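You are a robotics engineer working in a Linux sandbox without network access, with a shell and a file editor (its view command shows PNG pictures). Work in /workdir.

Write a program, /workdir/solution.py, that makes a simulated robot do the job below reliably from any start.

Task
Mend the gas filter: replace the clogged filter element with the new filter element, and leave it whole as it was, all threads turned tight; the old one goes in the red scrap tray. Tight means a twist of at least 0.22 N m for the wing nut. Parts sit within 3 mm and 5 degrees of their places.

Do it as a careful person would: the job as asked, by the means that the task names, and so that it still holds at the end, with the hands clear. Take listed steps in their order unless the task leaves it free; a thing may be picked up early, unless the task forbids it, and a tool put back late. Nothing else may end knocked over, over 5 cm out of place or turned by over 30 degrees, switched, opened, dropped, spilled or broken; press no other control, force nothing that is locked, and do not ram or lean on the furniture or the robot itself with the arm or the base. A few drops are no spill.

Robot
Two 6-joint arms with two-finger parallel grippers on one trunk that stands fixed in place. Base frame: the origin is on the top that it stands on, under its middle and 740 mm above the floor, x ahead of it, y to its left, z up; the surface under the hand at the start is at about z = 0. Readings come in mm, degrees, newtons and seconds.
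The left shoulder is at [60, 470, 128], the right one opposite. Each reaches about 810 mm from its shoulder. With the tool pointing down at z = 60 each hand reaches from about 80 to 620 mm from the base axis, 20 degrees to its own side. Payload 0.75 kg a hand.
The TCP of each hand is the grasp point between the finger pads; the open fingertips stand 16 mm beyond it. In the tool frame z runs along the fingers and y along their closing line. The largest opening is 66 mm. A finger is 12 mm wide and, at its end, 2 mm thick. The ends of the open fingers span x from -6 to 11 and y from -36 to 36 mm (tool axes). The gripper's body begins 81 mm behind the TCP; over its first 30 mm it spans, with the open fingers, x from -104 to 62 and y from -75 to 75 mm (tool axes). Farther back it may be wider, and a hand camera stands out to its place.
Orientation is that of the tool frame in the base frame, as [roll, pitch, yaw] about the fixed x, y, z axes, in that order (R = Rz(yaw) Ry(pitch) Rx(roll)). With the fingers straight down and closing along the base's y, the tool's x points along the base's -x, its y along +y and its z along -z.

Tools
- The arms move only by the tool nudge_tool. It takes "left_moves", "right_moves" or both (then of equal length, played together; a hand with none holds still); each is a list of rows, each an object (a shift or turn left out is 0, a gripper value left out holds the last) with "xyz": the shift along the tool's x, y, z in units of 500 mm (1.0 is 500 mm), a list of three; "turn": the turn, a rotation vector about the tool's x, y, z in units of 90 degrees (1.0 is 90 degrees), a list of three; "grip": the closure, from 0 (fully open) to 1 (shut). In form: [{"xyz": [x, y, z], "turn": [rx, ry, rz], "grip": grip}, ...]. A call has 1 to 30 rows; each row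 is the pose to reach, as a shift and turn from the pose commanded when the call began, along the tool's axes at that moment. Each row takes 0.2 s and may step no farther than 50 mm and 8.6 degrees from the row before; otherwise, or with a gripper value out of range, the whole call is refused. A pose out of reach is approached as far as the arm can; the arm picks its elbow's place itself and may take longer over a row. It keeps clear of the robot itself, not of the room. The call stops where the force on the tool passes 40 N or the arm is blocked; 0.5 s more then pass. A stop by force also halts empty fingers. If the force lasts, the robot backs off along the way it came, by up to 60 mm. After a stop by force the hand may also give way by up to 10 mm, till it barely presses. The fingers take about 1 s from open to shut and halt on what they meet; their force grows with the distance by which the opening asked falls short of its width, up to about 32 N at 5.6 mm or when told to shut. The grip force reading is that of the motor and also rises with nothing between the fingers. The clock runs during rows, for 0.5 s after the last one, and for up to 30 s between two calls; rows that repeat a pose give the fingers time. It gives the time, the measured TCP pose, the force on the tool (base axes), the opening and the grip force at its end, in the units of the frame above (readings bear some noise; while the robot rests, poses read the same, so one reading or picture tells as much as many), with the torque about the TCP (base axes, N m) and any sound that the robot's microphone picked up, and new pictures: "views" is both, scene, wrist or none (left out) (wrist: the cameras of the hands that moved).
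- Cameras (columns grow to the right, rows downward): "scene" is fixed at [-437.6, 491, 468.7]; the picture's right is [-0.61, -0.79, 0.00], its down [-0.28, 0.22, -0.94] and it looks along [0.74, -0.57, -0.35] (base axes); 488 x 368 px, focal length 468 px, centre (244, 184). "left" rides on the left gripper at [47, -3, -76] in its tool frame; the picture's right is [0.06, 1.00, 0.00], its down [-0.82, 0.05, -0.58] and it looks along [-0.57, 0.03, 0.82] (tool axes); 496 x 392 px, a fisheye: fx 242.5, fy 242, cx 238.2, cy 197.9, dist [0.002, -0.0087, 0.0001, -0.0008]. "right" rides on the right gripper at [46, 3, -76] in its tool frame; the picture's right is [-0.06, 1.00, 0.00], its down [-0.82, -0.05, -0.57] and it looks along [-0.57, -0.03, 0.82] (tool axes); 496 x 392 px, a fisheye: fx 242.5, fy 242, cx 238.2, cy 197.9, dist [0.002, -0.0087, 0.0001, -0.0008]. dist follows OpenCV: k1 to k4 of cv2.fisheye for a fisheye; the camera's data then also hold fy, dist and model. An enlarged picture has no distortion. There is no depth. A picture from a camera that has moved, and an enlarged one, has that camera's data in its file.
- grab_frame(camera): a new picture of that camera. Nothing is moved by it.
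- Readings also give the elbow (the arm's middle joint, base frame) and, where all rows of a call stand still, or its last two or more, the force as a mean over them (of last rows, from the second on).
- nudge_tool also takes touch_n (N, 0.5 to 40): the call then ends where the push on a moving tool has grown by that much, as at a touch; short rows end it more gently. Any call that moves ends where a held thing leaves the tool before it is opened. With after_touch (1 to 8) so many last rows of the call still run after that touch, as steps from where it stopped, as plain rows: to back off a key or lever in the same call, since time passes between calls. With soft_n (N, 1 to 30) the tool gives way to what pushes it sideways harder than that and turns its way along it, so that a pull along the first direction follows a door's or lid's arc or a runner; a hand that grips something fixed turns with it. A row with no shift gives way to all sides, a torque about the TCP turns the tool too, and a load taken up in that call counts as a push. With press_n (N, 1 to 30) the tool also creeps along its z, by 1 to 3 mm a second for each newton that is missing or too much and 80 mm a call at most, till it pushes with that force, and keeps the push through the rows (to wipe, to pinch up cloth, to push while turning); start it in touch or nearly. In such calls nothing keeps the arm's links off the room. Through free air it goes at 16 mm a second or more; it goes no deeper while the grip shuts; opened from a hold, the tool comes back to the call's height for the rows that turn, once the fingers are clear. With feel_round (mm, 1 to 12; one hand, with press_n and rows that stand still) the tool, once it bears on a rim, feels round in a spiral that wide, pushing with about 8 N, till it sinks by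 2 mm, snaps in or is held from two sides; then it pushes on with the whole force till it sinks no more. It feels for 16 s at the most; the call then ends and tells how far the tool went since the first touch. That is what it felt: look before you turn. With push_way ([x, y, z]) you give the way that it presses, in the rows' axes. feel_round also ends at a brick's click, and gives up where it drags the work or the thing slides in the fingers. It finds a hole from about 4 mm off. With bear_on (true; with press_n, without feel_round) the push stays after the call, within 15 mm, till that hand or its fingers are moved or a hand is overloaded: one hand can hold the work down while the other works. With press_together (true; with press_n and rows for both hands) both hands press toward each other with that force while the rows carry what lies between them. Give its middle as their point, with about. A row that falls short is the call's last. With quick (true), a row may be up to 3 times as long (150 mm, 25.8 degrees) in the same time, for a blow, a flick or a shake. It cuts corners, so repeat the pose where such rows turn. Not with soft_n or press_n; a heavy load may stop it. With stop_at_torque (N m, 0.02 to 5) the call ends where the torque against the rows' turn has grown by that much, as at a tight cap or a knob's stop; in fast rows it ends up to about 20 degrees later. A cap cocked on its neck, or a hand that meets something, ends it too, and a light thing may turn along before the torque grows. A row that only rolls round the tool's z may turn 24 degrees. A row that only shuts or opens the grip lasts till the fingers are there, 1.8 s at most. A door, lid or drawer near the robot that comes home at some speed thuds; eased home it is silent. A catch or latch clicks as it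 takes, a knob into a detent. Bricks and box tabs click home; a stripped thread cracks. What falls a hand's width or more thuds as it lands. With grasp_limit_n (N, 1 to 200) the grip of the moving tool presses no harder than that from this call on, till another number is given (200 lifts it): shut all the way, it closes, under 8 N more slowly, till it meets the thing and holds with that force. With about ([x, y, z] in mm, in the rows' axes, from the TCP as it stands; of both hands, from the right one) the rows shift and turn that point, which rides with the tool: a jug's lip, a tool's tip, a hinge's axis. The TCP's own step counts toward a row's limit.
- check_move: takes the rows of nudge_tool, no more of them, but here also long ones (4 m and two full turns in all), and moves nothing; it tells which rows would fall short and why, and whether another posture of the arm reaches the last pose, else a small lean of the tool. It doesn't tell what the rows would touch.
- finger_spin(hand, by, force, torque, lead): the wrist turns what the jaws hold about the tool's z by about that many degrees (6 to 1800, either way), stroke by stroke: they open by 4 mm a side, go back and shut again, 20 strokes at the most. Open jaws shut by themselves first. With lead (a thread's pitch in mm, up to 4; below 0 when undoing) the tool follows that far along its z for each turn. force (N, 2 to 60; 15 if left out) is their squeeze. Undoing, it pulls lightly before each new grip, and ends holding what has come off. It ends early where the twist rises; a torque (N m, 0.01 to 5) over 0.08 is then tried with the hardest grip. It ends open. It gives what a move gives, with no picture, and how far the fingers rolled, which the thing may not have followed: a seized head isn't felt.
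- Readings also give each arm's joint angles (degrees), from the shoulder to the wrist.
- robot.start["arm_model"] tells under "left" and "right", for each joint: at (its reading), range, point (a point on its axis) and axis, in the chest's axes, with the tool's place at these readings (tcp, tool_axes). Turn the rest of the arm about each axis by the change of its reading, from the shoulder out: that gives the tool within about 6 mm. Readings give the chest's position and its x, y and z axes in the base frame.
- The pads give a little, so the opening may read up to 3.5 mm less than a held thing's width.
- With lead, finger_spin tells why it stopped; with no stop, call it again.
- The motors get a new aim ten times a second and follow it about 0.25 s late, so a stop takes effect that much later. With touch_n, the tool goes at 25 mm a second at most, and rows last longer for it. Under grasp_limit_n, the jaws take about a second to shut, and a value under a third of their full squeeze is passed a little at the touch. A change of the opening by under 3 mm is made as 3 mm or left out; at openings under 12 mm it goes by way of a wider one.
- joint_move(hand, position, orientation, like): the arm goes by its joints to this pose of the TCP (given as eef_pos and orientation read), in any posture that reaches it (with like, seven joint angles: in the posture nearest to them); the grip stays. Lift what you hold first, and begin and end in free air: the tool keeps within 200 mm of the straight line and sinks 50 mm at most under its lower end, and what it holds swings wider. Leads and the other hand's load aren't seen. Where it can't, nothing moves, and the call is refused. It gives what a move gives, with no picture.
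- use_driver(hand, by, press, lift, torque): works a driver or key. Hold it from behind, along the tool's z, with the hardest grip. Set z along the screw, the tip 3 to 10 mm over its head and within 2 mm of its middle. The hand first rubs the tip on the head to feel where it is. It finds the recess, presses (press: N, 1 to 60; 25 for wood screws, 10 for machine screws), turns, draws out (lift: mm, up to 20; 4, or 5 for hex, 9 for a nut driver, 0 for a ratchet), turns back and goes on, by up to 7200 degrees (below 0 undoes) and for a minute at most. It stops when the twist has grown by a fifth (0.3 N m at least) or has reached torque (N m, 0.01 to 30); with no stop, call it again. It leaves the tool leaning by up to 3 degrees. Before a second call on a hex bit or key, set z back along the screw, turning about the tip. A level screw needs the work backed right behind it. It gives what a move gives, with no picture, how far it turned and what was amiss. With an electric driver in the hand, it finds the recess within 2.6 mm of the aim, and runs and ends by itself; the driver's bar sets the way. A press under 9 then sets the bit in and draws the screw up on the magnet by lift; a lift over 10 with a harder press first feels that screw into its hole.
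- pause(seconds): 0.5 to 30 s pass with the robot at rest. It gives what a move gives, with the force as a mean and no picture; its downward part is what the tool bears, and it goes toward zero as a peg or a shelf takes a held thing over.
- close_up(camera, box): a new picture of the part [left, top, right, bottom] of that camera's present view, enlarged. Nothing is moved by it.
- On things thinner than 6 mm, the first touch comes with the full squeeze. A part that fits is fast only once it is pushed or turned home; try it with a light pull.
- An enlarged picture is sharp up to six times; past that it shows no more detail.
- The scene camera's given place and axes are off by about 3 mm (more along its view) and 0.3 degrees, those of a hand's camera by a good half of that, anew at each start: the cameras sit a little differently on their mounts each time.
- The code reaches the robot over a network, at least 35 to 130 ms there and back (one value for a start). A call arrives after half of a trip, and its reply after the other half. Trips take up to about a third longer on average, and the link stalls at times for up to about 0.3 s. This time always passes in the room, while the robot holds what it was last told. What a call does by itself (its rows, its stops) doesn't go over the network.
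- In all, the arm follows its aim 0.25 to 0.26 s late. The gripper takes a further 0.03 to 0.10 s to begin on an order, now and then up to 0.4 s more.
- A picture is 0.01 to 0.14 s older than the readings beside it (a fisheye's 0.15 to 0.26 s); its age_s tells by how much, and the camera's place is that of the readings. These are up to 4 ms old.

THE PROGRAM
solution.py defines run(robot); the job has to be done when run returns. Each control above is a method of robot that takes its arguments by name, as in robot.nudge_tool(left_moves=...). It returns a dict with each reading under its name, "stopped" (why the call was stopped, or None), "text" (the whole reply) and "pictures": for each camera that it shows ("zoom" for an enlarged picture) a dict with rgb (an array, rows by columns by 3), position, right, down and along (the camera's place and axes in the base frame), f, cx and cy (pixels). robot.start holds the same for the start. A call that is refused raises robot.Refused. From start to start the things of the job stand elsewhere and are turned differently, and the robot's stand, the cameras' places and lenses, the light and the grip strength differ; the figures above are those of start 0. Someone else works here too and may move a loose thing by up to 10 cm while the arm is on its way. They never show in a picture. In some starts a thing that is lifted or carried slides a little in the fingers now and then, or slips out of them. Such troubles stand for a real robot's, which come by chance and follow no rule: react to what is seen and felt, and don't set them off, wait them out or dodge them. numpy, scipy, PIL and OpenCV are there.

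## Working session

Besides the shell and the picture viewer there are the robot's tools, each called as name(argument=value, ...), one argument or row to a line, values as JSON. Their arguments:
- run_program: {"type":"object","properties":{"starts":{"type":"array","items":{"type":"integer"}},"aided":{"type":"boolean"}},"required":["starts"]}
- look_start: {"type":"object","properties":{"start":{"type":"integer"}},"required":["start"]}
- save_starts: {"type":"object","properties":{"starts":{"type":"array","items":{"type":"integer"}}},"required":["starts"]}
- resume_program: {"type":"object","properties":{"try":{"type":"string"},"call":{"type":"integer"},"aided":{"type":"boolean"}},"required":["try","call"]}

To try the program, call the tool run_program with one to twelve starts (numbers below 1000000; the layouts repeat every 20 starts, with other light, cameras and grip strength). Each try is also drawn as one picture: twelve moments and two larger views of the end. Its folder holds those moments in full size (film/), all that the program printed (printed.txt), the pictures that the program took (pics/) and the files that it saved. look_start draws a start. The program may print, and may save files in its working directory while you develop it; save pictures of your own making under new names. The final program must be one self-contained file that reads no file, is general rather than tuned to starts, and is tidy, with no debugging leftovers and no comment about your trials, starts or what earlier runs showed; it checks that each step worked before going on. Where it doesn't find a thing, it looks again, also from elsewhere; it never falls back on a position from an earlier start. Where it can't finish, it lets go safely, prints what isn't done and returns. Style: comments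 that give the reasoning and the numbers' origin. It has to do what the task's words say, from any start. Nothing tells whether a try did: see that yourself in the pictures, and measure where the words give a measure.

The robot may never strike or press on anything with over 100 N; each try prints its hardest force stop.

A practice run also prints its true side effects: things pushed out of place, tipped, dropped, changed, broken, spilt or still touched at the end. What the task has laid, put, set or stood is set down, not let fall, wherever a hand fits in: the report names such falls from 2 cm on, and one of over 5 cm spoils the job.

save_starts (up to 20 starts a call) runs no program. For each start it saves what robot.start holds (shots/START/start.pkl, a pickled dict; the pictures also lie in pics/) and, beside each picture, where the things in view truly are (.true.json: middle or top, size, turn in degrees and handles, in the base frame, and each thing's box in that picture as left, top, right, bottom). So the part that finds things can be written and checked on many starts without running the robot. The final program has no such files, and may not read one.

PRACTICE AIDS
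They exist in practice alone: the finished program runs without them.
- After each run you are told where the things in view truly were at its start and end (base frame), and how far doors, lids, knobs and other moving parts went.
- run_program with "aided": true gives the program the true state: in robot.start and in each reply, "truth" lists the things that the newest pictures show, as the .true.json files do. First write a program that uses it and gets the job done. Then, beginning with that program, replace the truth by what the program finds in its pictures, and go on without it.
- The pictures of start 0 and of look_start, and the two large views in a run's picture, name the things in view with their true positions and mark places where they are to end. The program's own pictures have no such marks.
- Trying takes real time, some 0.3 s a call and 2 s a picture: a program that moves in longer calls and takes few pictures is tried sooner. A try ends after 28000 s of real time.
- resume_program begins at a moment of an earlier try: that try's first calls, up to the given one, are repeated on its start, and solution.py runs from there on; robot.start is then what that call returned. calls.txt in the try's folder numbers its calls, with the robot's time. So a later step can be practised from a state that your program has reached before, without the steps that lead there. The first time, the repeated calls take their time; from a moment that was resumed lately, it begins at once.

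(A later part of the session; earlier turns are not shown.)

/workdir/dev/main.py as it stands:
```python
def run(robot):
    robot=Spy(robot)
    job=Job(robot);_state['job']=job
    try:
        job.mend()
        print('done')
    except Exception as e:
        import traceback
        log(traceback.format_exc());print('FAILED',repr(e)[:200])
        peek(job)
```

run_program(
  starts=[0],
  aided=true,
)

```text
start 0: the program ran to its end; ended at 89 s after 74 calls; force stops 0; side effects: none; picture: runs/013_start0/film.png
truly, at the start (base frame, mm): new filter element middle [367.0, -25.0, 16.0], turned 37.0 degrees; filter bowl middle [270.0, -60.0, 77.0], turned -90.0 degrees; red fibre washer middle [270.0, -60.0, 101.0], turned -90.0 degrees; wing nut middle [270.0, -60.0, 112.0], turned -90.0 degrees; scrap top [159.0, 147.0, 4.0], turned -82.0 degrees; red scrap tray middle [159.0, 147.0, 15.0], turned -82.0 degrees; washer stand middle [330.0, -300.0, 13.0], turned -90.0 degrees; leaflet middle [546.0, 30.0, 133.0], turned -78.0 degrees
truly, at the end (base frame, mm): new filter element middle [367.0, -25.0, 16.0], turned 37.0 degrees; filter bowl middle [270.0, -60.0, 77.0], turned -90.0 degrees; red fibre washer middle [270.0, -60.0, 101.0], turned -90.0 degrees; wing nut middle [270.0, -60.0, 112.0], turned -90.0 degrees; scrap top [159.0, 147.0, 4.0], turned -82.0 degrees; leaflet middle [546.0, 30.0, 133.0], turned -78.0 degrees; washer stand middle [330.0, -300.0, 13.0], turned -90.0 degrees; red scrap tray middle [159.0, 147.0, 15.0], turned -82.0 degrees
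FAILED Trouble('not found: scrap tray')
```

```bash
cd /workdir && cut -c1-220 runs/013_start0/dbg.txt | sed 's/ fits\/[0-9]*_[a-z]*.jpg//; s/ data\/\([0-9]*\)_[a-z]*.pkl/ d\1/' | grep -v "rolled\|shut on wing"
```

```text
[5] fingers [ 1.62 -1.13  2.73] [47 26] [0.08 0.03 0.19]
[8] fingers [ 1.54 -1.14  2.7 ] [43 46] [0.07 0.02 0.18]
[12] find_valve [267.87 -55.56   0.  ] 0 [-0.14  3.91 -0.92  0.93 -0.43 -1.38] [62  7  5 26  4  0  0  0  0] [0.72 1.   0.16 0.47 0.16 0.   0.   0.   0.  ] fits/003_find_valve.jpg
[15] sight [ 0.28  5.38  3.59 -0.56  0.79 -0.18] [283  21   9  21  37  17  18  12   7] [0.27 0.31 0.13 0.07 0.07 0.03]
[15] errors [ 0.57 -0.72  0.61  0.43  0.01  0.83  7.33  5.02 -2.11 -0.01  0.01  0.01  0.03 -0.01] 
[18] sight [ 0.92 -0.08  0.28  0.04  0.04  0.09] [197  13  35  10   5  24   0  14   5] [0.28 0.42 0.25 0.13 0.09 0.04]
[18] errors [ 1.12 -0.5   0.38  0.45  0.01  1.34 11.09  2.19 -1.47  0.07 -0.07  0.01  0.04 -0.01] 
[21] sight [-0.95  0.25 -0.16 -0.05  0.03  0.09] [288  16  38  64  20  26   8  29   9] [0.14 0.23 0.12 0.08 0.05 0.03]
[21] errors [ 1.43 -0.43  0.52  0.45 -0.18  1.62 12.64  0.73 -0.28 -0.35 -0.05  0.    0.06 -0.02] 
[25] sight [ 0.03  0.35  0.03  0.03 -0.07  0.01] [289  13  44  89  32  14   0  11  14] [0.11 0.2  0.13 0.07 0.04 0.03]
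[25] errors [ 1.44 -0.5   0.49  0.44 -0.11  1.63 12.81  1.03 -0.9  -0.21 -0.03  0.    0.07  0.01] 
[28] sight [-0.27  0.31  0.02  0.03 -0.05 -0.02] [238  25   3  19  28  18  17  11   0] [0.17 0.25 0.11 0.08 0.06 0.03]
[28] errors [ 1.48 -0.5   0.44  0.43 -0.07  1.67 12.95  0.93 -1.11 -0.18  0.    0.01  0.09 -0.04] 
[32] survey 0  d009
[32]   spot new element [365.23 -17.46   0.  ] 0.58 
[34] measure new element [366.56 -17.47  -1.16   0.09] [ 1.33 -0.01 -1.16] [103  63 100] [1.   1.   0.64] [0.25 0.03 0.32 2.1 ] d011
[34]   spot washer stand [368.86 -20.57   0.  ] 0.59 
[36] measure washer stand [375.38 -24.02   0.21   8.99] [ 6.52 -3.45  0.21] [25] [0.14] [1.03 0.17 1.18 0.69] d013
[36]   spot scrap tray [161.43 137.14   0.  ] 1.0 
[38] measure scrap tray [155.24 138.8   -1.08  99.04] [-6.19  1.66 -1.08] [69] [0.49] [0.23 1.23 0.63 0.18] d015
[42] survey 1  d016
[42]   spot washer stand [ 336.29 -292.      0.  ] 0.8 
[42]   spot washer stand [368.86 -20.57   0.  ] 0.44 
[44] measure washer stand [ 336.79 -293.11   -2.08    1.47] [ 0.51 -1.11 -2.08] [163] [0.99] [0.09 0.17 0.36 0.12] d018
[47] survey 2  d019
[52] survey 3  d020
[55] survey 4  d021
[55]   spot scrap tray [140.   165.71   0.  ] 1.0 
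[57] measure scrap tray [136.58 161.73  -0.09   9.04] [-3.42 -3.98 -0.09] [91] [0.36] [0.08 1.12 1.15 0.12] d023
[62] survey 5  d024
[66] survey 6  d025
[70] survey 7  d026
[70]   spot scrap tray [140. 130.   0.] 0.92 
[72] measure scrap tray [135.91 130.33   0.11 142.47] [-4.09  0.33  0.11] [15] [0.13] [1.14 0.94 1.1  1.15] d028
[72] Traceback (most recent call last):
  File "solution.py", line 1245, in run
    job.mend()
    ~~~~~~~~^^
  File "solution.py", line 1172, in mend
    self.survey([self.new, self.stand, self.tray])
    ~~~~~~~~~~~^^^^^^^^^^^^^^^^^^^^^^^^^^^^^^^^^^^
  File "solution.py", line 860, in survey
    raise Trouble('not found: ' + ', '.join(thing.name for thing in wanted))
<run_path>.Trouble: not found: scrap tray
 
[74]       truth new filter element [367.0, -25.0, 16.0] yaw 37.0 tilt 0 [0.0, 32.0] 
[74]       truth filter bowl [270.0, -60.0, 77.0] yaw -90.0 tilt 0 [54.0, 100.0] 
[74]       truth red fibre washer [270.0, -60.0, 101.0] yaw -90.0 tilt 0 [100.0, 103.0] 
[74]       truth wing nut [270.0, -60.0, 112.0] yaw -90.0 tilt 0 [103.0, 122.0] 
[74]       truth scrap None yaw -82.0 tilt None None 
[74]       truth red scrap tray [159.0, 147.0, 15.0] yaw -82.0 tilt 0 [0.0, 30.0] 
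[74]       truth washer stand [330.0, -300.0, 13.0] yaw -90.0 tilt 0 [0.0, 25.0] 
[74]       truth leaflet [546.0, 30.0, 133.0] yaw -78.0 tilt 0 [0.0, 265.0] 
```

```bash
cd /workdir; wc -l src/*.py dev/hook.py dev/main.py; cat build.sh; cat src/00*.py 2>/dev/null; cat src/10_geometry.py src/20_vision.py
```

```text
   71 src/10_geometry.py
  200 src/20_vision.py
   76 src/30_shapes.py
  221 src/40_hand.py
   34 src/45_room.py
  581 src/50_job.py
   57 dev/hook.py
   10 dev/main.py
 1250 total
cd /workdir; cat src/*.py dev/hook.py $1 > solution.py; python3 -m py_compile solution.py
import copy

import cv2
import numpy as np
from scipy import ndimage
from scipy.spatial.transform import Rotation

# ---------------------------------------------------------------- geometry
# Lengths are in mm and angles in degrees throughout.

DOWN = np.diag([-1.0, 1.0, -1.0])   # tool axes with the fingers straight down, closing along y
UP = np.array([0.0, 0.0, 1.0])


def rotation(vector):
    return Rotation.from_rotvec(np.radians(vector)).as_matrix()


def rotvec(matrix):
    return np.degrees(Rotation.from_matrix(matrix).as_rotvec())


def about_z(angle):
    return rotation([0, 0, angle])


def wrap(angle, period=360):
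    return (angle + period / 2) % period - period / 2


def upright(yaw):
    """Tool axes with the fingers straight down, turned counter-clockwise by yaw."""
    return about_z(yaw) @ DOWN


def yaw_of(axes):
    """The yaw of a hand that points down. It runs from -120 to 240, as the right wrist does ahead of the robot."""
    return 60 + wrap(np.degrees(np.arctan2(-axes[1, 0], -axes[0, 0])) - 60)


def ramp(x, zero, one):
    return np.clip((x - zero) / (one - zero), 0, 1)


def at_height(point, z):
    return np.array([point[0], point[1], z], float)


def apart(a, b):
    """Distance as seen from above."""
    return np.linalg.norm((np.asarray(a) - b)[..., :2], axis=-1)


def ring(r, z, x=0, y=0, n=48):
    a = np.arange(n) * 2 * np.pi / n
    return np.c_[x + r * np.cos(a), y + r * np.sin(a), np.full(n, float(z))]


def cylinder(r, z0, z1, x=0, y=0, n=48):
    return np.r_[ring(r, z0, x, y, n), ring(r, z1, x, y, n)]


def box(x0, x1, y0, y1, z0, z1):
    return np.array([[x, y, z] for x in (x0, x1) for y in (y0, y1) for z in (z0, z1)], float)


def rounded_box(x0, x1, y0, y1, z0, z1, r):
    ball = np.concatenate([ring(r * np.cos(a), r * np.sin(a), n=8) for a in np.radians([-80, -40, 0, 40, 80])])
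    return (box(x0 + r, x1 - r, y0 + r, y1 - r, z0 + r, z1 - r)[:, None] + ball).reshape(-1, 3)


# ---------------------------------------------------------------- pictures

TABLE_RGB = np.array([80.0, 120.0, 122.0])   # each picture is scaled till the teal top reads this

# Linear colour mixes that fall across an edge; being linear, blur does not shift their steepest point.
CUES = {'teal': (-1, .5, .5), 'yellow': (.5, .5, -1), 'green': (-.5, 1, -.5), 'red': (1, -.5, -.5),
        'light': (1 / 3, 1 / 3, 1 / 3)}
CUES.update({'-' + name: tuple(-x for x in mix) for name, mix in list(CUES.items())})


def colour(names, rgb):
    """How well (0 to 1) pixels match one of the named colours. Hues are shares of the brightness,
    so that shade does not change them; 'yellow' also takes in brass and wood."""
    r, g, b = rgb[..., 0], rgb[..., 1], rgb[..., 2]
    mean = (r + g + b) / 3
    s = mean + 10
    tests = {
        'teal': lambda: ramp((np.minimum(g, b) - r) / s, .10, .22) * ramp(np.abs(g - b) / s, .25, .15),
        'yellow': lambda: (ramp((np.minimum(r, g) - b) / s, .15, .32) * ramp((r - g) / s, -.1, 0)
                           * ramp((r - g) / s, .65, .5)),
        'green': lambda: ramp((g - np.maximum(r, b)) / s, .08, .2),
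        'red': lambda: ramp((r - g) / s, .35, .6) * ramp((g - b) / s, .35, .2),
        'grey': lambda: ramp((rgb.max(-1) - rgb.min(-1)) / s, .25, .12) * ramp(mean, 38, 55),
        'brown': lambda: ramp((r - b) / s, .08, .18) * ramp((r - g) / s, .55, .4) * ramp(mean, 125, 100),
        'dark': lambda: ramp(mean, 60, 40),
        'any': lambda: np.ones_like(mean),
    }
    return np.max([1 - tests[n[1:]]() if n[0] == '-' else tests[n]() for n in names.split()], axis=0)


class View:
    """A picture, balanced on the table's colour, and the pose of its camera."""

    def __init__(self, picture, gain=(1, 1, 1)):
        self.pos = np.array(picture['position'], float)
        u, _, vt = np.linalg.svd(np.c_[picture['right'], picture['down'], picture['along']])
        self.axes = u @ vt
        self.f = np.array([picture['f'], picture.get('fy', picture['f'])])
        self.centre = np.array([picture['cx'], picture['cy']]) - 0.5   # pixel middles lie on whole numbers here
        self.dist = picture['dist'] if picture.get('model') == 'fisheye' else None
        rgb = picture['rgb'].astype(np.float32)
        few = rgb[::3, ::3]
        table = colour('teal', few) > 0.5
        self.gain = TABLE_RGB / np.median(few[table], axis=0) if table.mean() > 0.05 else np.array(gain)
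        self.rgb = (rgb * self.gain).astype(np.float32)
        self.size = np.array(rgb.shape[1::-1])

    def moved(self, change, pivot):
        """The same picture with its camera shifted by change[:3] and turned by change[3:] about pivot."""
        other, turn = copy.copy(self), rotation(change[3:6])
        other.pos, other.axes = pivot + change[:3] + turn @ (self.pos - pivot), turn @ self.axes
        return other

    def _bend(self, angle):
        return 1 + sum(k * angle ** (2 * i + 2) for i, k in enumerate(self.dist))

    def project(self, points):
        d = (np.atleast_2d(points) - self.pos) @ self.axes
        if self.dist is None:
            return self.centre + self.f * d[:, :2] / np.maximum(d[:, 2:], 1e-3)
        r = np.hypot(d[:, 0], d[:, 1]) + 1e-9
        angle = np.minimum(np.arctan2(r, d[:, 2]), 1.5)
        return self.centre + self.f * d[:, :2] * (angle * self._bend(angle) / r)[:, None]

    def rays(self, pixels):
        x = (np.atleast_2d(pixels) - self.centre) / self.f
        if self.dist is None:
            d = np.c_[x, np.ones(len(x))]
        else:
            angle = bent = np.linalg.norm(x, axis=1) + 1e-9
            for _ in range(5):
                angle = bent / self._bend(angle)
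            d = np.c_[x * (np.sin(angle) / bent)[:, None], np.cos(angle)]
        return (d / np.linalg.norm(d, axis=1)[:, None]) @ self.axes.T

    def on_plane(self, pixels, z):
        d = self.rays(pixels)
        return self.pos + d * ((z - self.pos[2]) / np.minimum(d[:, 2], -1e-3))[:, None]

    def shows(self, pixels, margin=3):
        inside = ((pixels >= margin) & (pixels <= self.size - 1 - margin)).all(-1)
        if self.dist is not None:   # the fisheye's circle ends at about 1 rad from its axis
            inside &= np.linalg.norm((pixels - self.centre) / self.f, axis=-1) < 0.98
        return inside

    def sample(self, pixels):
        flat = pixels.reshape(-1, 2).astype(np.float32)
        padded = np.r_[flat, np.zeros((-len(flat) % 1000, 2), np.float32)].reshape(-1, 1000, 2)
        rgb = cv2.remap(self.rgb, padded, None, cv2.INTER_LINEAR)
        return rgb.reshape(-1, 3)[:len(flat)].reshape(pixels.shape[:-1] + (3,))

    def match(self, names, points):
        """How well the picture shows that colour at each of these points in space (0 outside it)."""
        pixels = self.project(points.reshape(-1, 3))
        return (colour(names, self.sample(pixels)) * self.shows(pixels)).reshape(points.shape[:-1])

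    def blobs(self, mask, least=12):
        """The pixels (column, row) of each connected patch of the mask, the largest first."""
        labels, _ = ndimage.label(mask)
        found = [np.argwhere(labels[where] == k + 1)[:, ::-1] + [where[1].start, where[0].start]
                 for k, where in enumerate(ndimage.find_objects(labels))]
        return sorted((b for b in found if len(b) >= least), key=len, reverse=True)


class Edges:
    """Where a picture shows the outline of a convex solid, searched within `reach` pixels of where it
    is expected. An edge counts only with the right colours on both sides, which rules out hidden stretches."""

    def __init__(self, view, solid, inside, outside, cue, reach):
        self.a, self.b, self.share = self._outline(view, solid)
        points = self.points(solid)
        pixels = view.project(points)
        along = view.project(points + (solid[self.b] - solid[self.a]) * 1e-3) - pixels
        along /= np.linalg.norm(along, axis=1)[:, None] + 1e-12
        self.normal, self.pixels, self.weight = np.c_[along[:, 1], -along[:, 0]], pixels, np.zeros(len(pixels))
        seen = view.shows(pixels)
        self.expected = int(seen.sum())
        if not self.expected:
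            self._keep(seen)
            return
        steps = np.arange(-2 * (reach + 4), 2 * (reach + 4) + 1) / 2   # half-pixel steps, outward
        profile = np.mean([view.sample((pixels + along * k)[:, None] + self.normal[:, None] * steps[:, None])
                           for k in (-1, 0, 1)], axis=0)
        fall = profile[:, 6:-10] - profile[:, 10:-6] + 0.5 * (profile[:, 7:-9] - profile[:, 9:-7])
        fall = np.sqrt((fall ** 2).mean(-1)) if cue == 'any' else fall @ np.array(CUES[cue])
        gate = (ndimage.uniform_filter1d(colour(inside, profile), 3, axis=1)[:, 3:-13]
                * ndimage.uniform_filter1d(colour(outside, profile), 3, axis=1)[:, 13:-3])
        steps = steps[8:-8]
        score = fall * gate * (1 - 0.3 * (steps / reach) ** 2)
        row, k, last = np.arange(len(pixels)), score.argmax(1), len(steps) - 1
        for _ in range(3):   # the gate may pull the best score off the steepest point: climb to it
            near = np.clip(k[:, None] + [-1, 0, 1], 0, last)
            k = near[row, fall[row[:, None], near].argmax(1)]
        good = seen & (k > 0) & (k < last) & (score.max(1) > 8)   # 8: above the cameras' grain
        k = np.clip(k, 1, last - 1)
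        left, top, right = fall[row, k - 1], fall[row, k], fall[row, k + 1]
        offset = steps[k] + 0.25 * np.clip((left - right) / np.minimum(left - 2 * top + right, -1e-6), -1, 1)
        self.pixels, self.weight = pixels + self.normal * offset[:, None], np.minimum(score.max(1) / 20, 1)
        self._keep(good)

    @staticmethod
    def _outline(view, solid):
        """Points 4 pixels apart round the silhouette, each as two corners and a share of the way between."""
        d = solid - view.pos
        ahead = d.mean(0) / np.linalg.norm(d.mean(0))
        right = np.cross(view.axes[:, 1], ahead)
        right /= np.linalg.norm(right)
        flat = np.c_[d @ right, d @ np.cross(ahead, right)] / np.maximum(d @ ahead, 1)[:, None]
        a = cv2.convexHull((flat * 1000).astype(np.float32), returnPoints=False)[:, 0]
        b = np.roll(a, -1)
        length = np.clip(np.linalg.norm(view.project(solid[b]) - view.project(solid[a]), axis=1), 1e-6, 1500)
        start = np.r_[0, np.cumsum(length)]
        place = np.arange(2, start[-1], 4)
        k = np.searchsorted(start, place, side='right') - 1
        return a[k], b[k], ((place - start[k]) / length[k])[:, None]

    def _keep(self, which):
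        for name in ('a', 'b', 'share', 'pixels', 'normal', 'weight'):
            setattr(self, name, getattr(self, name)[which])

    def points(self, solid):
        return solid[self.a] * (1 - self.share) + solid[self.b] * self.share

    def misses(self, view, solid):
        return ((view.project(self.points(solid)) - self.pixels) * self.normal).sum(1)


class Fit:
    """Fits the numbers x so that model outlines lie on a picture's edges, from coarse to fine.
    scene(x) lists (view, solid, colour inside, colour outside, cue); x is held to its start within sigma."""

    def __init__(self, scene, start, sigma, reaches):
        start, prior = np.array(start, float), np.diag(1 / np.array(sigma, float) ** 2)
        x = start.copy()
        for reach in reaches:
            edges = [Edges(*part, reach) for part in scene(x)]
            weight = np.concatenate([e.weight for e in edges])

            def misses(y):
                return np.concatenate([e.misses(*part[:2]) for e, part in zip(edges, scene(y))])

            for round_ in range(4):
                miss = misses(x)
                if round_ % 2 == 0:
                    slope = np.stack([(misses(x + 0.01 * unit) - miss) / 0.01 for unit in np.eye(len(x))], 1)
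                width = max(0.6, 0.6 * reach / (round_ + 1))   # edges much farther off are something else's
                w = weight / (1 + (miss / width) ** 2) ** 2 / max(width, 1) ** 2
                self.information = slope.T @ (slope * w[:, None]) + prior
                x -= np.linalg.solve(self.information, slope.T @ (w * miss) + prior @ (x - start))
        self.x, self.edges, self.parts = x, edges, scene(x)
        self.hits = np.array([(np.abs(e.misses(*part[:2])) < 1.2).sum() for e, part in zip(edges, self.parts)])
        self.shares = self.hits / np.maximum([e.expected for e in edges], 1)
        self.spread = np.sqrt(np.diag(np.linalg.inv(self.information)))


def placed(view, shape, origin, axes=np.eye(3)):
    """The parts of a shape, put at that pose, as Fit takes them."""
    return [(view, solid @ axes.T + origin, *colours) for solid, *colours in shape]
```

```bash
cd /workdir; cat src/30_shapes.py src/40_hand.py
```

```text
# ---------------------------------------------------------------- the things
# Each shape lists convex solids with the colours inside and outside their outline and the cue of that edge.
# Sizes are measured from enlarged pictures, to about 0.2 mm.

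# The fixed valve: origin on the table under the stud, y toward the green coil.
VALVE = [(box(-50, 50, -75, 125, 0, 4.4), 'grey dark', 'teal', '-teal'),                        # plate
         (cylinder(6.3, 79.9, 85.1, 0, 72.3, n=6), 'yellow', 'green', 'red'),                   # coil's nut
         (cylinder(28.8, 45, 60.5), 'yellow', 'grey dark teal', 'yellow'),                      # cup
         (box(-19.5, 19.5, -30.7, 97.5, 20.8, 45.8), 'yellow', 'grey dark teal', 'yellow'),     # body
         (rounded_box(-16.9, 16.9, 55.6, 89.2, 46, 79.5, 3.4), 'green', 'grey dark', 'green')]  # coil
VALVE += [(cylinder(6.35, 4.4, 6.2, x, y, n=24), 'yellow', 'grey dark', 'yellow')               # bolts' washers
          for x in (-37.1, 37.1) for y in (-60.05, 110.4)]

CUP_FLOOR, BOWL_TOP, NUT_SEAT, STUD_TOP = 54, 100, 102.7, 109   # heights over the table
PEG_FOOT, PEG_TOP = 21, 25                                      # the same on the washer's stand

TIP = 16     # the fingertips stand this far beyond the TCP
PAD_X = 3.5  # and their middle lies this far along the tool's x


def finger_shape(opening, length=22):
    """The wedge-shaped ends of both fingers, in the tool frame: 10 mm wide and 1.6 thick at the tip."""
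    return [(np.array([[PAD_X + side * (5 + 0.185 * up), sign * (opening / 2 + outer * (1.6 + 0.474 * up)), TIP - up]
                       for up in (0, length) for side in (-1, 1) for outer in (0, 1)]), 'grey dark', 'teal', '-teal')
            for sign in (-1, 1)]


class Thing:
    """How a thing looks and is held, and where it was last seen. Its origin is the middle of its foot.
    marks: rings (colour, radius, height) that pick it out in a wide picture; shape: its outlines, for Fit;
    width: the opening that it is held with; tips: how far over its foot the fingertips go."""

    def __init__(self, name, radius, height, marks, shape, width=0, tips=0, squeeze=0):
        self.name, self.radius, self.height, self.marks, self.shape = name, radius, height, marks, shape
        self.width, self.tips, self.squeeze = width, tips, squeeze
        self.place, self.yaw = None, 0.0
        self.on_stud = False
        self.grip = None   # while it is held: its origin and axes in the tool frame


def element(name, face):
    return Thing(name, 17, 32, [(face, 12.3, 32), ('-' + face, 3, 32), ('teal', 30, 32)],
                 [(ring(15.15, 32), face, '-' + face, 'yellow'), (ring(9.3, 32), '-' + face, face, '-yellow'),
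                  (cylinder(16.8, 0, 31), '-teal', 'teal', '-teal')], width=33.1, tips=15, squeeze=15)


def wing_nut():
    """Its steel sides mirror the table, so only the faces that look upward are used. The wings lie along x."""
    return Thing('wing nut', 18, 19, [('grey', 5.2, 9), ('teal dark', 1, 9), ('teal', 12, 9)],
                 [(np.r_[ring(7.5, 8.2), ring(6.7, 9)], 'grey', 'teal dark', '-teal'),
                  (ring(3.3, 9), 'teal dark', '-teal', 'any')]
                 + [(box(side * 10.9, side * 16.8, -1.4, 1.4, 19.2, 19.2), '-teal', 'any', 'any') for side in (-1, 1)],
                 width=13.0, tips=2.5, squeeze=200)


def fibre_washer():
    return Thing('washer', 11, 2.5, [('red', 7.5, 2.5), ('-red', 15, 2.5), ('-red', 1, 2.5)],
                 [(cylinder(10.95, 0, 2.4), 'red', '-red', 'red')], width=21.1, tips=-2, squeeze=18)


def filter_bowl():
    return Thing('bowl', 24, 46, [('grey', 18, 39), ('grey', 11, 39), ('teal', 31, 39)],
                 [(np.r_[ring(24.05, 38.3), ring(23.4, 39)], 'grey', 'teal dark', '-teal'),
                  (ring(3.45, 46), 'teal dark', '-teal', 'any')], width=47.1, tips=20, squeeze=28)


def washer_stand():
    return Thing('washer stand', 35, 25, [('yellow', 19, 12), ('teal', 43, 6)],
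                 [(box(-25, 25, -25, 25, 0, 11.7), 'yellow', 'teal', '-teal')])


def scrap_tray():
    return Thing('scrap tray', 85, 30, [('red', 25, 4), ('red', 45, 15), ('-red', 100, 15)],
                 [(box(-70, 70, -55, 55, 2, 30), 'red', '-red', 'red')])


# ---------------------------------------------------------------- one arm

class Trouble(Exception):
    """A step did not work."""


class Lost(Trouble):
    """The fingers no longer hold what they held."""


class Chain:
    """The six turning joints of an arm, from robot.start['arm_model']."""
    USED = [0, 1, 3, 4, 5, 6]   # the third of the seven readings is a joint that this arm lacks

    def __init__(self, start, side):
        model, chest = start['arm_model'][side], np.array(start['chest position'])
        self.zero, self.limits = np.array(model['at'])[self.USED], np.array(model['range'])[self.USED]
        self.points, self.axes = np.array(model['point'])[self.USED] + chest, np.array(model['axis'])[self.USED]
        self.axes /= np.linalg.norm(self.axes, axis=1)[:, None]
        u, _, vt = np.linalg.svd(np.array(model['tool_axes']).T)
        self.tcp, self.tool = np.array(model['tcp']) + chest, u @ vt

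    def forward(self, q):
        """The TCP, the tool's axes, and their change per degree of each joint."""
        turn, shift, axes, points = np.eye(3), np.zeros(3), [], []
        for axis, point, joint in zip(self.axes, self.points, rotation(self.axes * (q - self.zero)[:, None])):
            axes.append(turn @ axis)
            points.append(turn @ point + shift)
            turn, shift = turn @ joint, shift + turn @ (point - joint @ point)
        tcp = turn @ self.tcp + shift
        return tcp, turn @ self.tool, np.r_[np.radians(np.cross(axes, tcp - np.array(points))).T, np.array(axes).T]

    def inverse(self, tcp, axes, q):
        """The joints for that pose, from q on; None where it is out of reach."""
        q = np.array(q, float)
        for _ in range(60):
            p, turn, jacobian = self.forward(q)
            miss = np.r_[tcp - p, rotvec(axes @ turn.T)]
            if np.abs(miss).max() < 1e-3:
                return q
            step = np.linalg.solve(jacobian.T @ jacobian + 1e-4 * np.eye(6), jacobian.T @ miss)
            q += step * min(1, 20 / np.abs(step).max())
        return None


class Hand:
    """Moves one hand to true poses. The readings are off by up to 12 degrees and 15 mm, but mostly by fixed
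    offsets of the joints, which are learnt from the hand camera's pictures of the valve (see `learn`)."""

    # What is learnt, and how large it may be: six joint offsets, a shift of the arm, one of the tool,
    # and the sag of shoulder and elbow with the reach.
    ERROR_SIZE = np.array([4, 2, 2, 6, 5, 5, 20, 20, 8, 0.7, 0.7, 0.7, 0.4, 0.4])
    PLAY = np.array([0.05, 0.04, 0.04, 0.06, 0.06, 0.2])   # what is left over, degrees a joint

    def __init__(self, robot, side):
        self.robot, self.side, self.chain = robot, side, Chain(robot.start, side)
        self.errors, self.play, self.sightings = np.zeros(len(self.ERROR_SIZE)), np.zeros(6), []
        # Friction leaves each joint behind its command by up to `band`; `slack` is by how much just now.
        self.band, self.slack = np.array([0.15, 0.6, 0.27, 0.18, 0.13, 0.1]), np.zeros(6)
        self.note(robot.start)
        first = View(robot.start['pictures'][side])
        self.gain, self.lens = first.gain, first
        self.mount, self.mount_axes = self.read_axes.T @ (first.pos - self.read_pos), self.read_axes.T @ first.axes

    # ---- readings

    def note(self, reply):
        key = self.side + '_'
        self.read_pos = np.array(reply[key + 'eef_pos'], float)
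        self.read_axes = Rotation.from_euler('xyz', reply[key + 'orientation'], degrees=True).as_matrix()
        self.force, self.torque = np.array(reply[key + 'wrist_force']), np.array(reply[key + 'ft_torque'])
        self.opening, self.reply = reply[key + 'gripper_width'], reply
        self.q = np.array(reply[key + 'joint angles'])[Chain.USED]
        self._sharpen()
        return reply

    def _sharpen(self):
        """The joints read to 0.1 degree, nearly 1 mm at the hand; the pose reads finer, so take them from it."""
        q = self.chain.inverse(self.read_pos, self.read_axes, self.q)
        if q is not None and np.abs(q - self.q).max() < 2:
            self.q = q
        self.pos, self.axes, _ = self.true_pose(self.q + self.play)

    def true_pose(self, q):
        """The true TCP and axes at these joint readings, and their change with each learnt error."""
        e, (p, _, _) = self.errors, self.chain.forward(q)
        reach = np.hypot(*(p - self.chain.points[0])[:2]) / 400 - 1
        p, axes, jacobian = self.chain.forward(q + e[:6] + np.r_[0, e[12:] * reach, 0, 0, 0])
        slope = np.c_[jacobian, np.eye(6, 3), np.eye(6, 3) @ axes, jacobian[:, 1:3] * reach]
        return p + e[6:9] + axes @ e[9:12], axes, slope

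    def joints_for(self, pos, axes, near=None):
        """The joint readings at which the hand truly has that pose; None where it is out of reach."""
        e, near = self.errors, self.q if near is None else near
        q = self.chain.inverse(pos - e[6:9] - axes @ e[9:12], axes, near + e[:6])
        if q is None:
            return None
        reach = np.hypot(*(self.chain.forward(q - e[:6])[0] - self.chain.points[0])[:2]) / 400 - 1
        return q - e[:6] - np.r_[0, e[12:] * reach, 0, 0, 0] - self.play

    def reaches(self, pos, axes):
        """Whether the arm gets there with the elbow still bent (it spans 606 mm to the wrist, which is
        200 mm behind the TCP) and the joints clear of their limits."""
        out = pos - 200 * axes[:, 2] - self.chain.points[1]
        if np.linalg.norm(out) > 596:
            return False
        heading = np.degrees(np.arctan2(out[1], out[0]))
        q = self.joints_for(pos, axes, np.array([heading, 15, 70, 0, 90, wrap(heading - yaw_of(axes))]))
        return q is not None and (q > self.chain.limits[:, 0] + 3).all() and (q < self.chain.limits[:, 1] - 3).all()

    def learn(self, pos, axes, information):
        """Takes in a sighting of the hand's true pose and fits the errors to all sightings so far."""
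        self.sightings.append((self.q.copy(), pos, axes, np.linalg.inv(information)))
        for _ in range(4 if len(self.sightings) < 6 else 2):
            normal, pull = np.diag(1 / self.ERROR_SIZE ** 2), -self.errors / self.ERROR_SIZE ** 2
            for q, seen_pos, seen_axes, blur in self.sightings:
                p, turn, slope = self.true_pose(q)
                miss = np.r_[seen_pos - p, rotvec(seen_axes @ turn.T)]
                loose = slope[:, :6] * self.PLAY ** 2
                weight = np.linalg.inv(blur + loose @ slope[:, :6].T)
                trust = 1 / (1 + miss @ weight @ miss / 30) if len(self.sightings) > 3 else 1
                normal, pull = normal + trust * slope.T @ weight @ slope, pull + trust * slope.T @ weight @ miss
            self.errors = self.errors + np.linalg.solve(normal, pull)
        self.play = loose.T @ weight @ miss   # what the newest sighting still differs by holds for here and now
        self._sharpen()

    # ---- pictures

    def view_from(self, view, pos, axes):
        view = copy.copy(view)
        view.pos, view.axes = pos + axes @ self.mount, axes @ self.mount_axes
        return view

    def here(self, view):
        return self.view_from(view, self.pos, self.axes)

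    def look(self, points=None, margin=10):
        """A picture of the hand's camera, placed at its true pose; with points, enlarged to show these."""
        self.rest()   # a picture is up to 0.26 s older than the readings
        if points is None:
            reply = self.robot.grab_frame(camera=self.side)
        else:
            pixels = self.here(self.lens).project(points)
            low = np.clip(pixels.min(0) - margin, 0, self.lens.size - 40)
            high = np.clip(pixels.max(0) + margin, low + 40, self.lens.size)
            reply = self.robot.close_up(camera=self.side, box=[int(v) for v in (*low, *high)])
        view = View(next(iter(reply['pictures'].values())), self.gain)
        self.gain = view.gain
        return self.here(view)

    def rest(self, seconds=0.5):
        self.note(self.robot.pause(seconds=seconds))

    # ---- moves

    def nudge(self, rows, **options):
        reply = self.note(self.robot.nudge_tool(**{self.side + '_moves': rows}, **options))
        if reply['stopped']:   # the robot then takes the measured pose as its command
            self.slack = np.zeros(6)
            if 'left the tool' in reply['stopped']:
                raise Lost('a part slipped out of the fingers')
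        return reply

    def row(self, pos, axes):
        """The row that leads from the pose read now to another pose in the readings' frame."""
        return {'xyz': list(self.read_axes.T @ (pos - self.read_pos) / 500),
                'turn': list(rotvec(self.read_axes.T @ axes) / 90)}

    def step(self, pos, axes, pace=25, **options):
        """One straight move, `pace` mm a row at most. Each joint is told to go farther by its slack."""
        start = self.q.copy()
        goal = self.joints_for(pos, axes)
        near = self.joints_for(0.9 * pos + 0.1 * self.pos, rotation(0.1 * rotvec(self.axes @ axes.T)) @ axes, goal)
        if goal is None or near is None:
            raise Trouble('a place is out of reach')
        change = goal - start
        way = np.sign(np.where(np.abs(change) > 2, goal - near, change))
        wanted = ramp(np.abs(change), 0.03, 0.12)   # smaller changes drown in the motors' jitter
        command = change + wanted * (way * self.band - self.slack)
        end = self.row(*self.chain.forward(start + command)[:2])
        shift, turn = np.array(end['xyz']), np.array(end['turn'])
        n = int(np.clip(np.ceil(max(np.linalg.norm(shift) * 500 / pace, np.linalg.norm(turn) * 90 / 7)), 1, 30))
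        self.play = self.play * (0.8 if np.abs(change).max() < 3 else 0)
        reply = self.nudge([{'xyz': list(shift * k / n), 'turn': list(turn * k / n)} for k in range(1, n + 1)],
                           **options)
        went = self.q - start
        slack = self.slack + command - went
        if reply['stopped']:
            return reply['stopped']
        turned_back = (np.abs(change) > 0.3) & (np.abs(change).max() < 8) & (way * self.slack < -0.5 * self.band)
        self.band += 0.2 * turned_back * (np.clip((slack - self.slack) * way / 2, 0.05, 1.2) - self.band)
        ran = (went * way > 0.25) | (np.abs(change) > 2)
        self.slack = np.where(ran, way * self.band, np.clip(slack, -self.band, self.band))
        return None

    def go(self, pos, axes, within=3.0, z_within=None, tries=10, pace=25):
        """Through free air to a pose. Each move lands about 1 mm off at random, so it is repeated till it is good."""
        for _ in range(tries):
            miss = pos - self.pos
            if (np.hypot(*miss[:2]) < within and abs(miss[2]) < (z_within or max(within, 1.2))
                    and np.linalg.norm(rotvec(axes @ self.axes.T)) < max(0.8, within / 2)):
                return
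            stopped = self.step(pos, axes, pace)
            if stopped:
                raise Trouble('the hand met something on its way: ' + stopped)

    def relax(self):
        """Takes the slack out of the commands. Else the joints creep on, the shoulder by up to 5 mm at the hand."""
        self.nudge([self.row(*self.chain.forward(self.q - self.slack)[:2])])
        self.slack = np.zeros(6)

    def roll(self, angle, pace=22.5, **options):
        """Turns the wrist alone, clockwise seen from above."""
        n = int(np.ceil(abs(angle) / pace))
        self.play = self.play * 0.8
        return self.nudge([{'turn': [0, 0, angle * k / n / 90]} for k in range(1, n + 1)], **options)['stopped']

    def set_opening(self, width, **options):
        return self.nudge([{'grip': float(np.clip(1 - width / 66, 0, 1))}], **options)
```

```bash
cd /workdir; cat src/45_room.py; cat dev/hook.py dev/main.py dev/lib.py
```

```text
# ---------------------------------------------------------------- free room

class Room:
    """Where the table is bare, on a 5 mm grid, and how high things may stand elsewhere."""
    CELL = 5

    def __init__(self):
        x, y = np.arange(-120, 640, self.CELL), np.arange(-600, 380, self.CELL)
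        self.points = np.stack([*np.meshgrid(x, y, indexing='ij'), np.zeros((len(x), len(y)))], -1)
        self.bare = np.zeros(self.points.shape[:2], bool)

    def take_in(self, view):
        self.bare |= view.match('teal', self.points) > 0.5

    def heights(self, columns):
        """columns: (middle, radius, height) of what is known. Whatever else hides the table is taken to rise
        by 2 mm for each mm inward, as the leaflet does (it leans back by 27 degrees)."""
        known = np.max([(apart(self.points, middle) < radius) * height for middle, radius, height in columns], axis=0)
        depth = ndimage.distance_transform_edt(~self.bare & (known == 0)) * self.CELL
        return np.maximum(known, np.where(depth > self.CELL, 2 * depth + 10, 0))

    def at(self, grid, points):
        index = np.round((points[..., :2] - self.points[0, 0, :2]) / self.CELL).astype(int)
        return grid[tuple(np.moveaxis(np.clip(index, 0, np.array(grid.shape) - 1), -1, 0))]


def hand_points(opening):
    """Points on the underside of the hand, in the tool frame: both fingers, the body and the camera."""
    fingers = [[x, side * (opening / 2 + 2 + 0.5 * up), TIP - up]
               for up in (0, 20, 40, 70) for side in (-1, 1) for x in (-6 - 0.2 * up, 11 + 0.2 * up)]
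    body = [[x, y, -81] for x in np.linspace(-104, 62, 7) for y in np.linspace(-75, 75, 7)]
    return np.array(fingers + body + [[x, y, -66] for x in (35, 75) for y in (-22, 22)], float)



import os, pickle, time
from PIL import Image
np.set_printoptions(precision=2, suppress=True, linewidth=220)
_out = open('dbg.txt', 'a') if '_start' in os.path.basename(os.getcwd()) else None
_state = {'n': 0, 'calls': 0, 'job': None, 'truth': None}
def draw_fit(fit, scale=1):
    v0 = fit.parts[0][0]
    im = cv2.resize(np.clip(v0.rgb, 0, 255).astype(np.uint8), None, fx=scale, fy=scale, interpolation=cv2.INTER_CUBIC)
    for (v, V, *_), e in zip(fit.parts, fit.edges):
        if v.rgb is not v0.rgb: continue
        a, b, t = Edges._outline(v, V)
        for pts, col in ((v.project(V[a] * (1 - t) + V[b] * t), (255, 0, 255)), (e.pixels, (0, 255, 0))):
            for p in pts:
                if np.abs(p).max() < 2000: cv2.circle(im, tuple(int(x) for x in np.round((p + .5) * scale - .5)), 0 if scale < 2 else 1, col, -1)
    return im
def log(*a, fit=None, data=None):
    tag = ''
    if _out and fit is not None:
        os.makedirs('fits', exist_ok=True); _state['n'] += 1
        tag = 'fits/%03d_%s.jpg' % (_state['n'], str(a[0]).split()[0]); Image.fromarray(draw_fit(fit)).save(tag, quality=92)
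    if _out and data is not None:
        os.makedirs('data', exist_ok=True); _state['n'] += 1
        t = 'data/%03d_%s.pkl' % (_state['n'], str(a[0]).split()[0]); pickle.dump(data, open(t, 'wb')); tag += ' ' + t
    print('[%d]' % _state['calls'], *[round(float(x), 2) if isinstance(x, (float, np.floating)) else x for x in a], tag, file=_out, flush=True)
class Spy:
    def __init__(s, robot): s._r = robot; s.start = robot.start; s.Refused = robot.Refused; s.truth = {}; s._take(robot.start)
    def _take(s, r):
        for t in r.get('truth') or []: s.truth[t['name']] = t
    def __getattr__(s, n):
        f = getattr(s._r, n)
        def g(**k):
            r = f(**k); _state['calls'] += 1; s._take(r)
            extra = [l for l in r.get('text', '').split('\n') if not l.startswith(('clock', 'left_', 'right_', 'chest', 'right joints', 'left joints')) and 'f, cx and cy' not in l and l.strip()]
            if r.get('stopped') or (extra and n not in ('grab_frame', 'close_up')): log('  >>', n, r.get('stopped'), extra)
            return r
        return g
def show(h, tag=''):
    log(tag, 'pos', h.pos, 'rot', rotvec(h.axes @ DOWN.T), 'F', h.force, 'T', h.torque, 'w', h.opening, h.reply.get('right_gripper_force'), 'q6', h.q[5], 't', h.reply['clock'])
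def side(robot, P, half=25, names=()):
    v = View(robot.start['pictures']['scene']); u = v.project(P)[0]
    r = robot.close_up(camera='scene', box=[int(u[0] - half * 1.33), int(u[1] - half), int(u[0] + half * 1.33), int(u[1] + half)])
    for t in r.get('truth') or []:
        if any(n in t['name'] for n in names): log('   truth', t['name'], t.get('centre'), 'yaw', t['yaw'], 'tilt', t.get('tilt'), t.get('foot_top_z'))
def keep_data(view, extra=None):
    j = _state['job']
    return dict(view=view.__dict__, extra=extra, pos=j.hand.pos, axes=j.hand.axes, opening=j.hand.opening, stud=j.stud, valve_axes=j.valve_axes, truth=dict(j.robot.truth))
def peek(job, thing=None):
    if not job.robot.truth: return
    P = job.hand.read_pos + job.hand.read_axes @ [0, 0, 20]
    v = View(job.robot.start['pictures']['scene']); u = np.clip(v.project(P)[0], 45, v.size - 45)
    r = job.robot.close_up(camera='scene', box=[int(u[0] - 40), int(u[1] - 30), int(u[0] + 40), int(u[1] + 30)])
    job.robot.grab_frame(camera='right')
    for t in job.robot.truth.values():
        key = (t.get('centre'), t['yaw'], t.get('tilt'))
        if _state.get(t['name']) != key: log('      truth', t['name'], t.get('centre'), 'yaw', t['yaw'], 'tilt', t.get('tilt'), t.get('foot_top_z'))
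        _state[t['name']] = key
def run(robot):
    robot=Spy(robot)
    job=Job(robot);_state['job']=job
    try:
        job.mend()
        print('done')
    except Exception as e:
        import traceback
        log(traceback.format_exc());print('FAILED',repr(e)[:200])
        peek(job)
import sys,os,glob,pickle,json
import numpy as np
_src=''.join(open(f).read() for f in sorted(glob.glob('/workdir/src/*.py')))+open('/workdir/dev/hook.py').read()
exec(compile(_src,'src','exec'),globals())
def load(f):
    d=pickle.load(open(f,'rb'));v=View.__new__(View);v.__dict__.update(d['view']);d['v']=v;return d
def draw(v,solids,scale=2,col=(255,0,255),im=None,crop=None):
    if im is None: im=cv2.resize(np.clip(v.rgb,0,255).astype(np.uint8),None,fx=scale,fy=scale,interpolation=cv2.INTER_CUBIC)
    for V in solids:
        a,b,t=Edges._outline(v,V)
        for p in v.project(V[a]*(1-t)+V[b]*t):
            if np.abs(p).max()<2000: cv2.circle(im,tuple(int(x) for x in np.round((p+.5)*scale-.5)),1 if scale>1 else 0,col,-1)
    return im
def tile(ims,out,cols=3):
    w=max(i.shape[1] for i in ims);h=max(i.shape[0] for i in ims)
    M=np.zeros((h*((len(ims)+cols-1)//cols),w*cols,3),np.uint8)
    for k,i in enumerate(ims): M[(k//cols)*h:(k//cols)*h+i.shape[0],(k%cols)*w:(k%cols)*w+i.shape[1]]=i
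    Image.fromarray(M).save(out)
def crop(im,v,P,half,scale):
    u=((v.project(P)[0]+.5)*scale).astype(int);x0=max(u[0]-half,0);y0=max(u[1]-half,0)
    return im[y0:y0+2*half,x0:x0+2*half]
```

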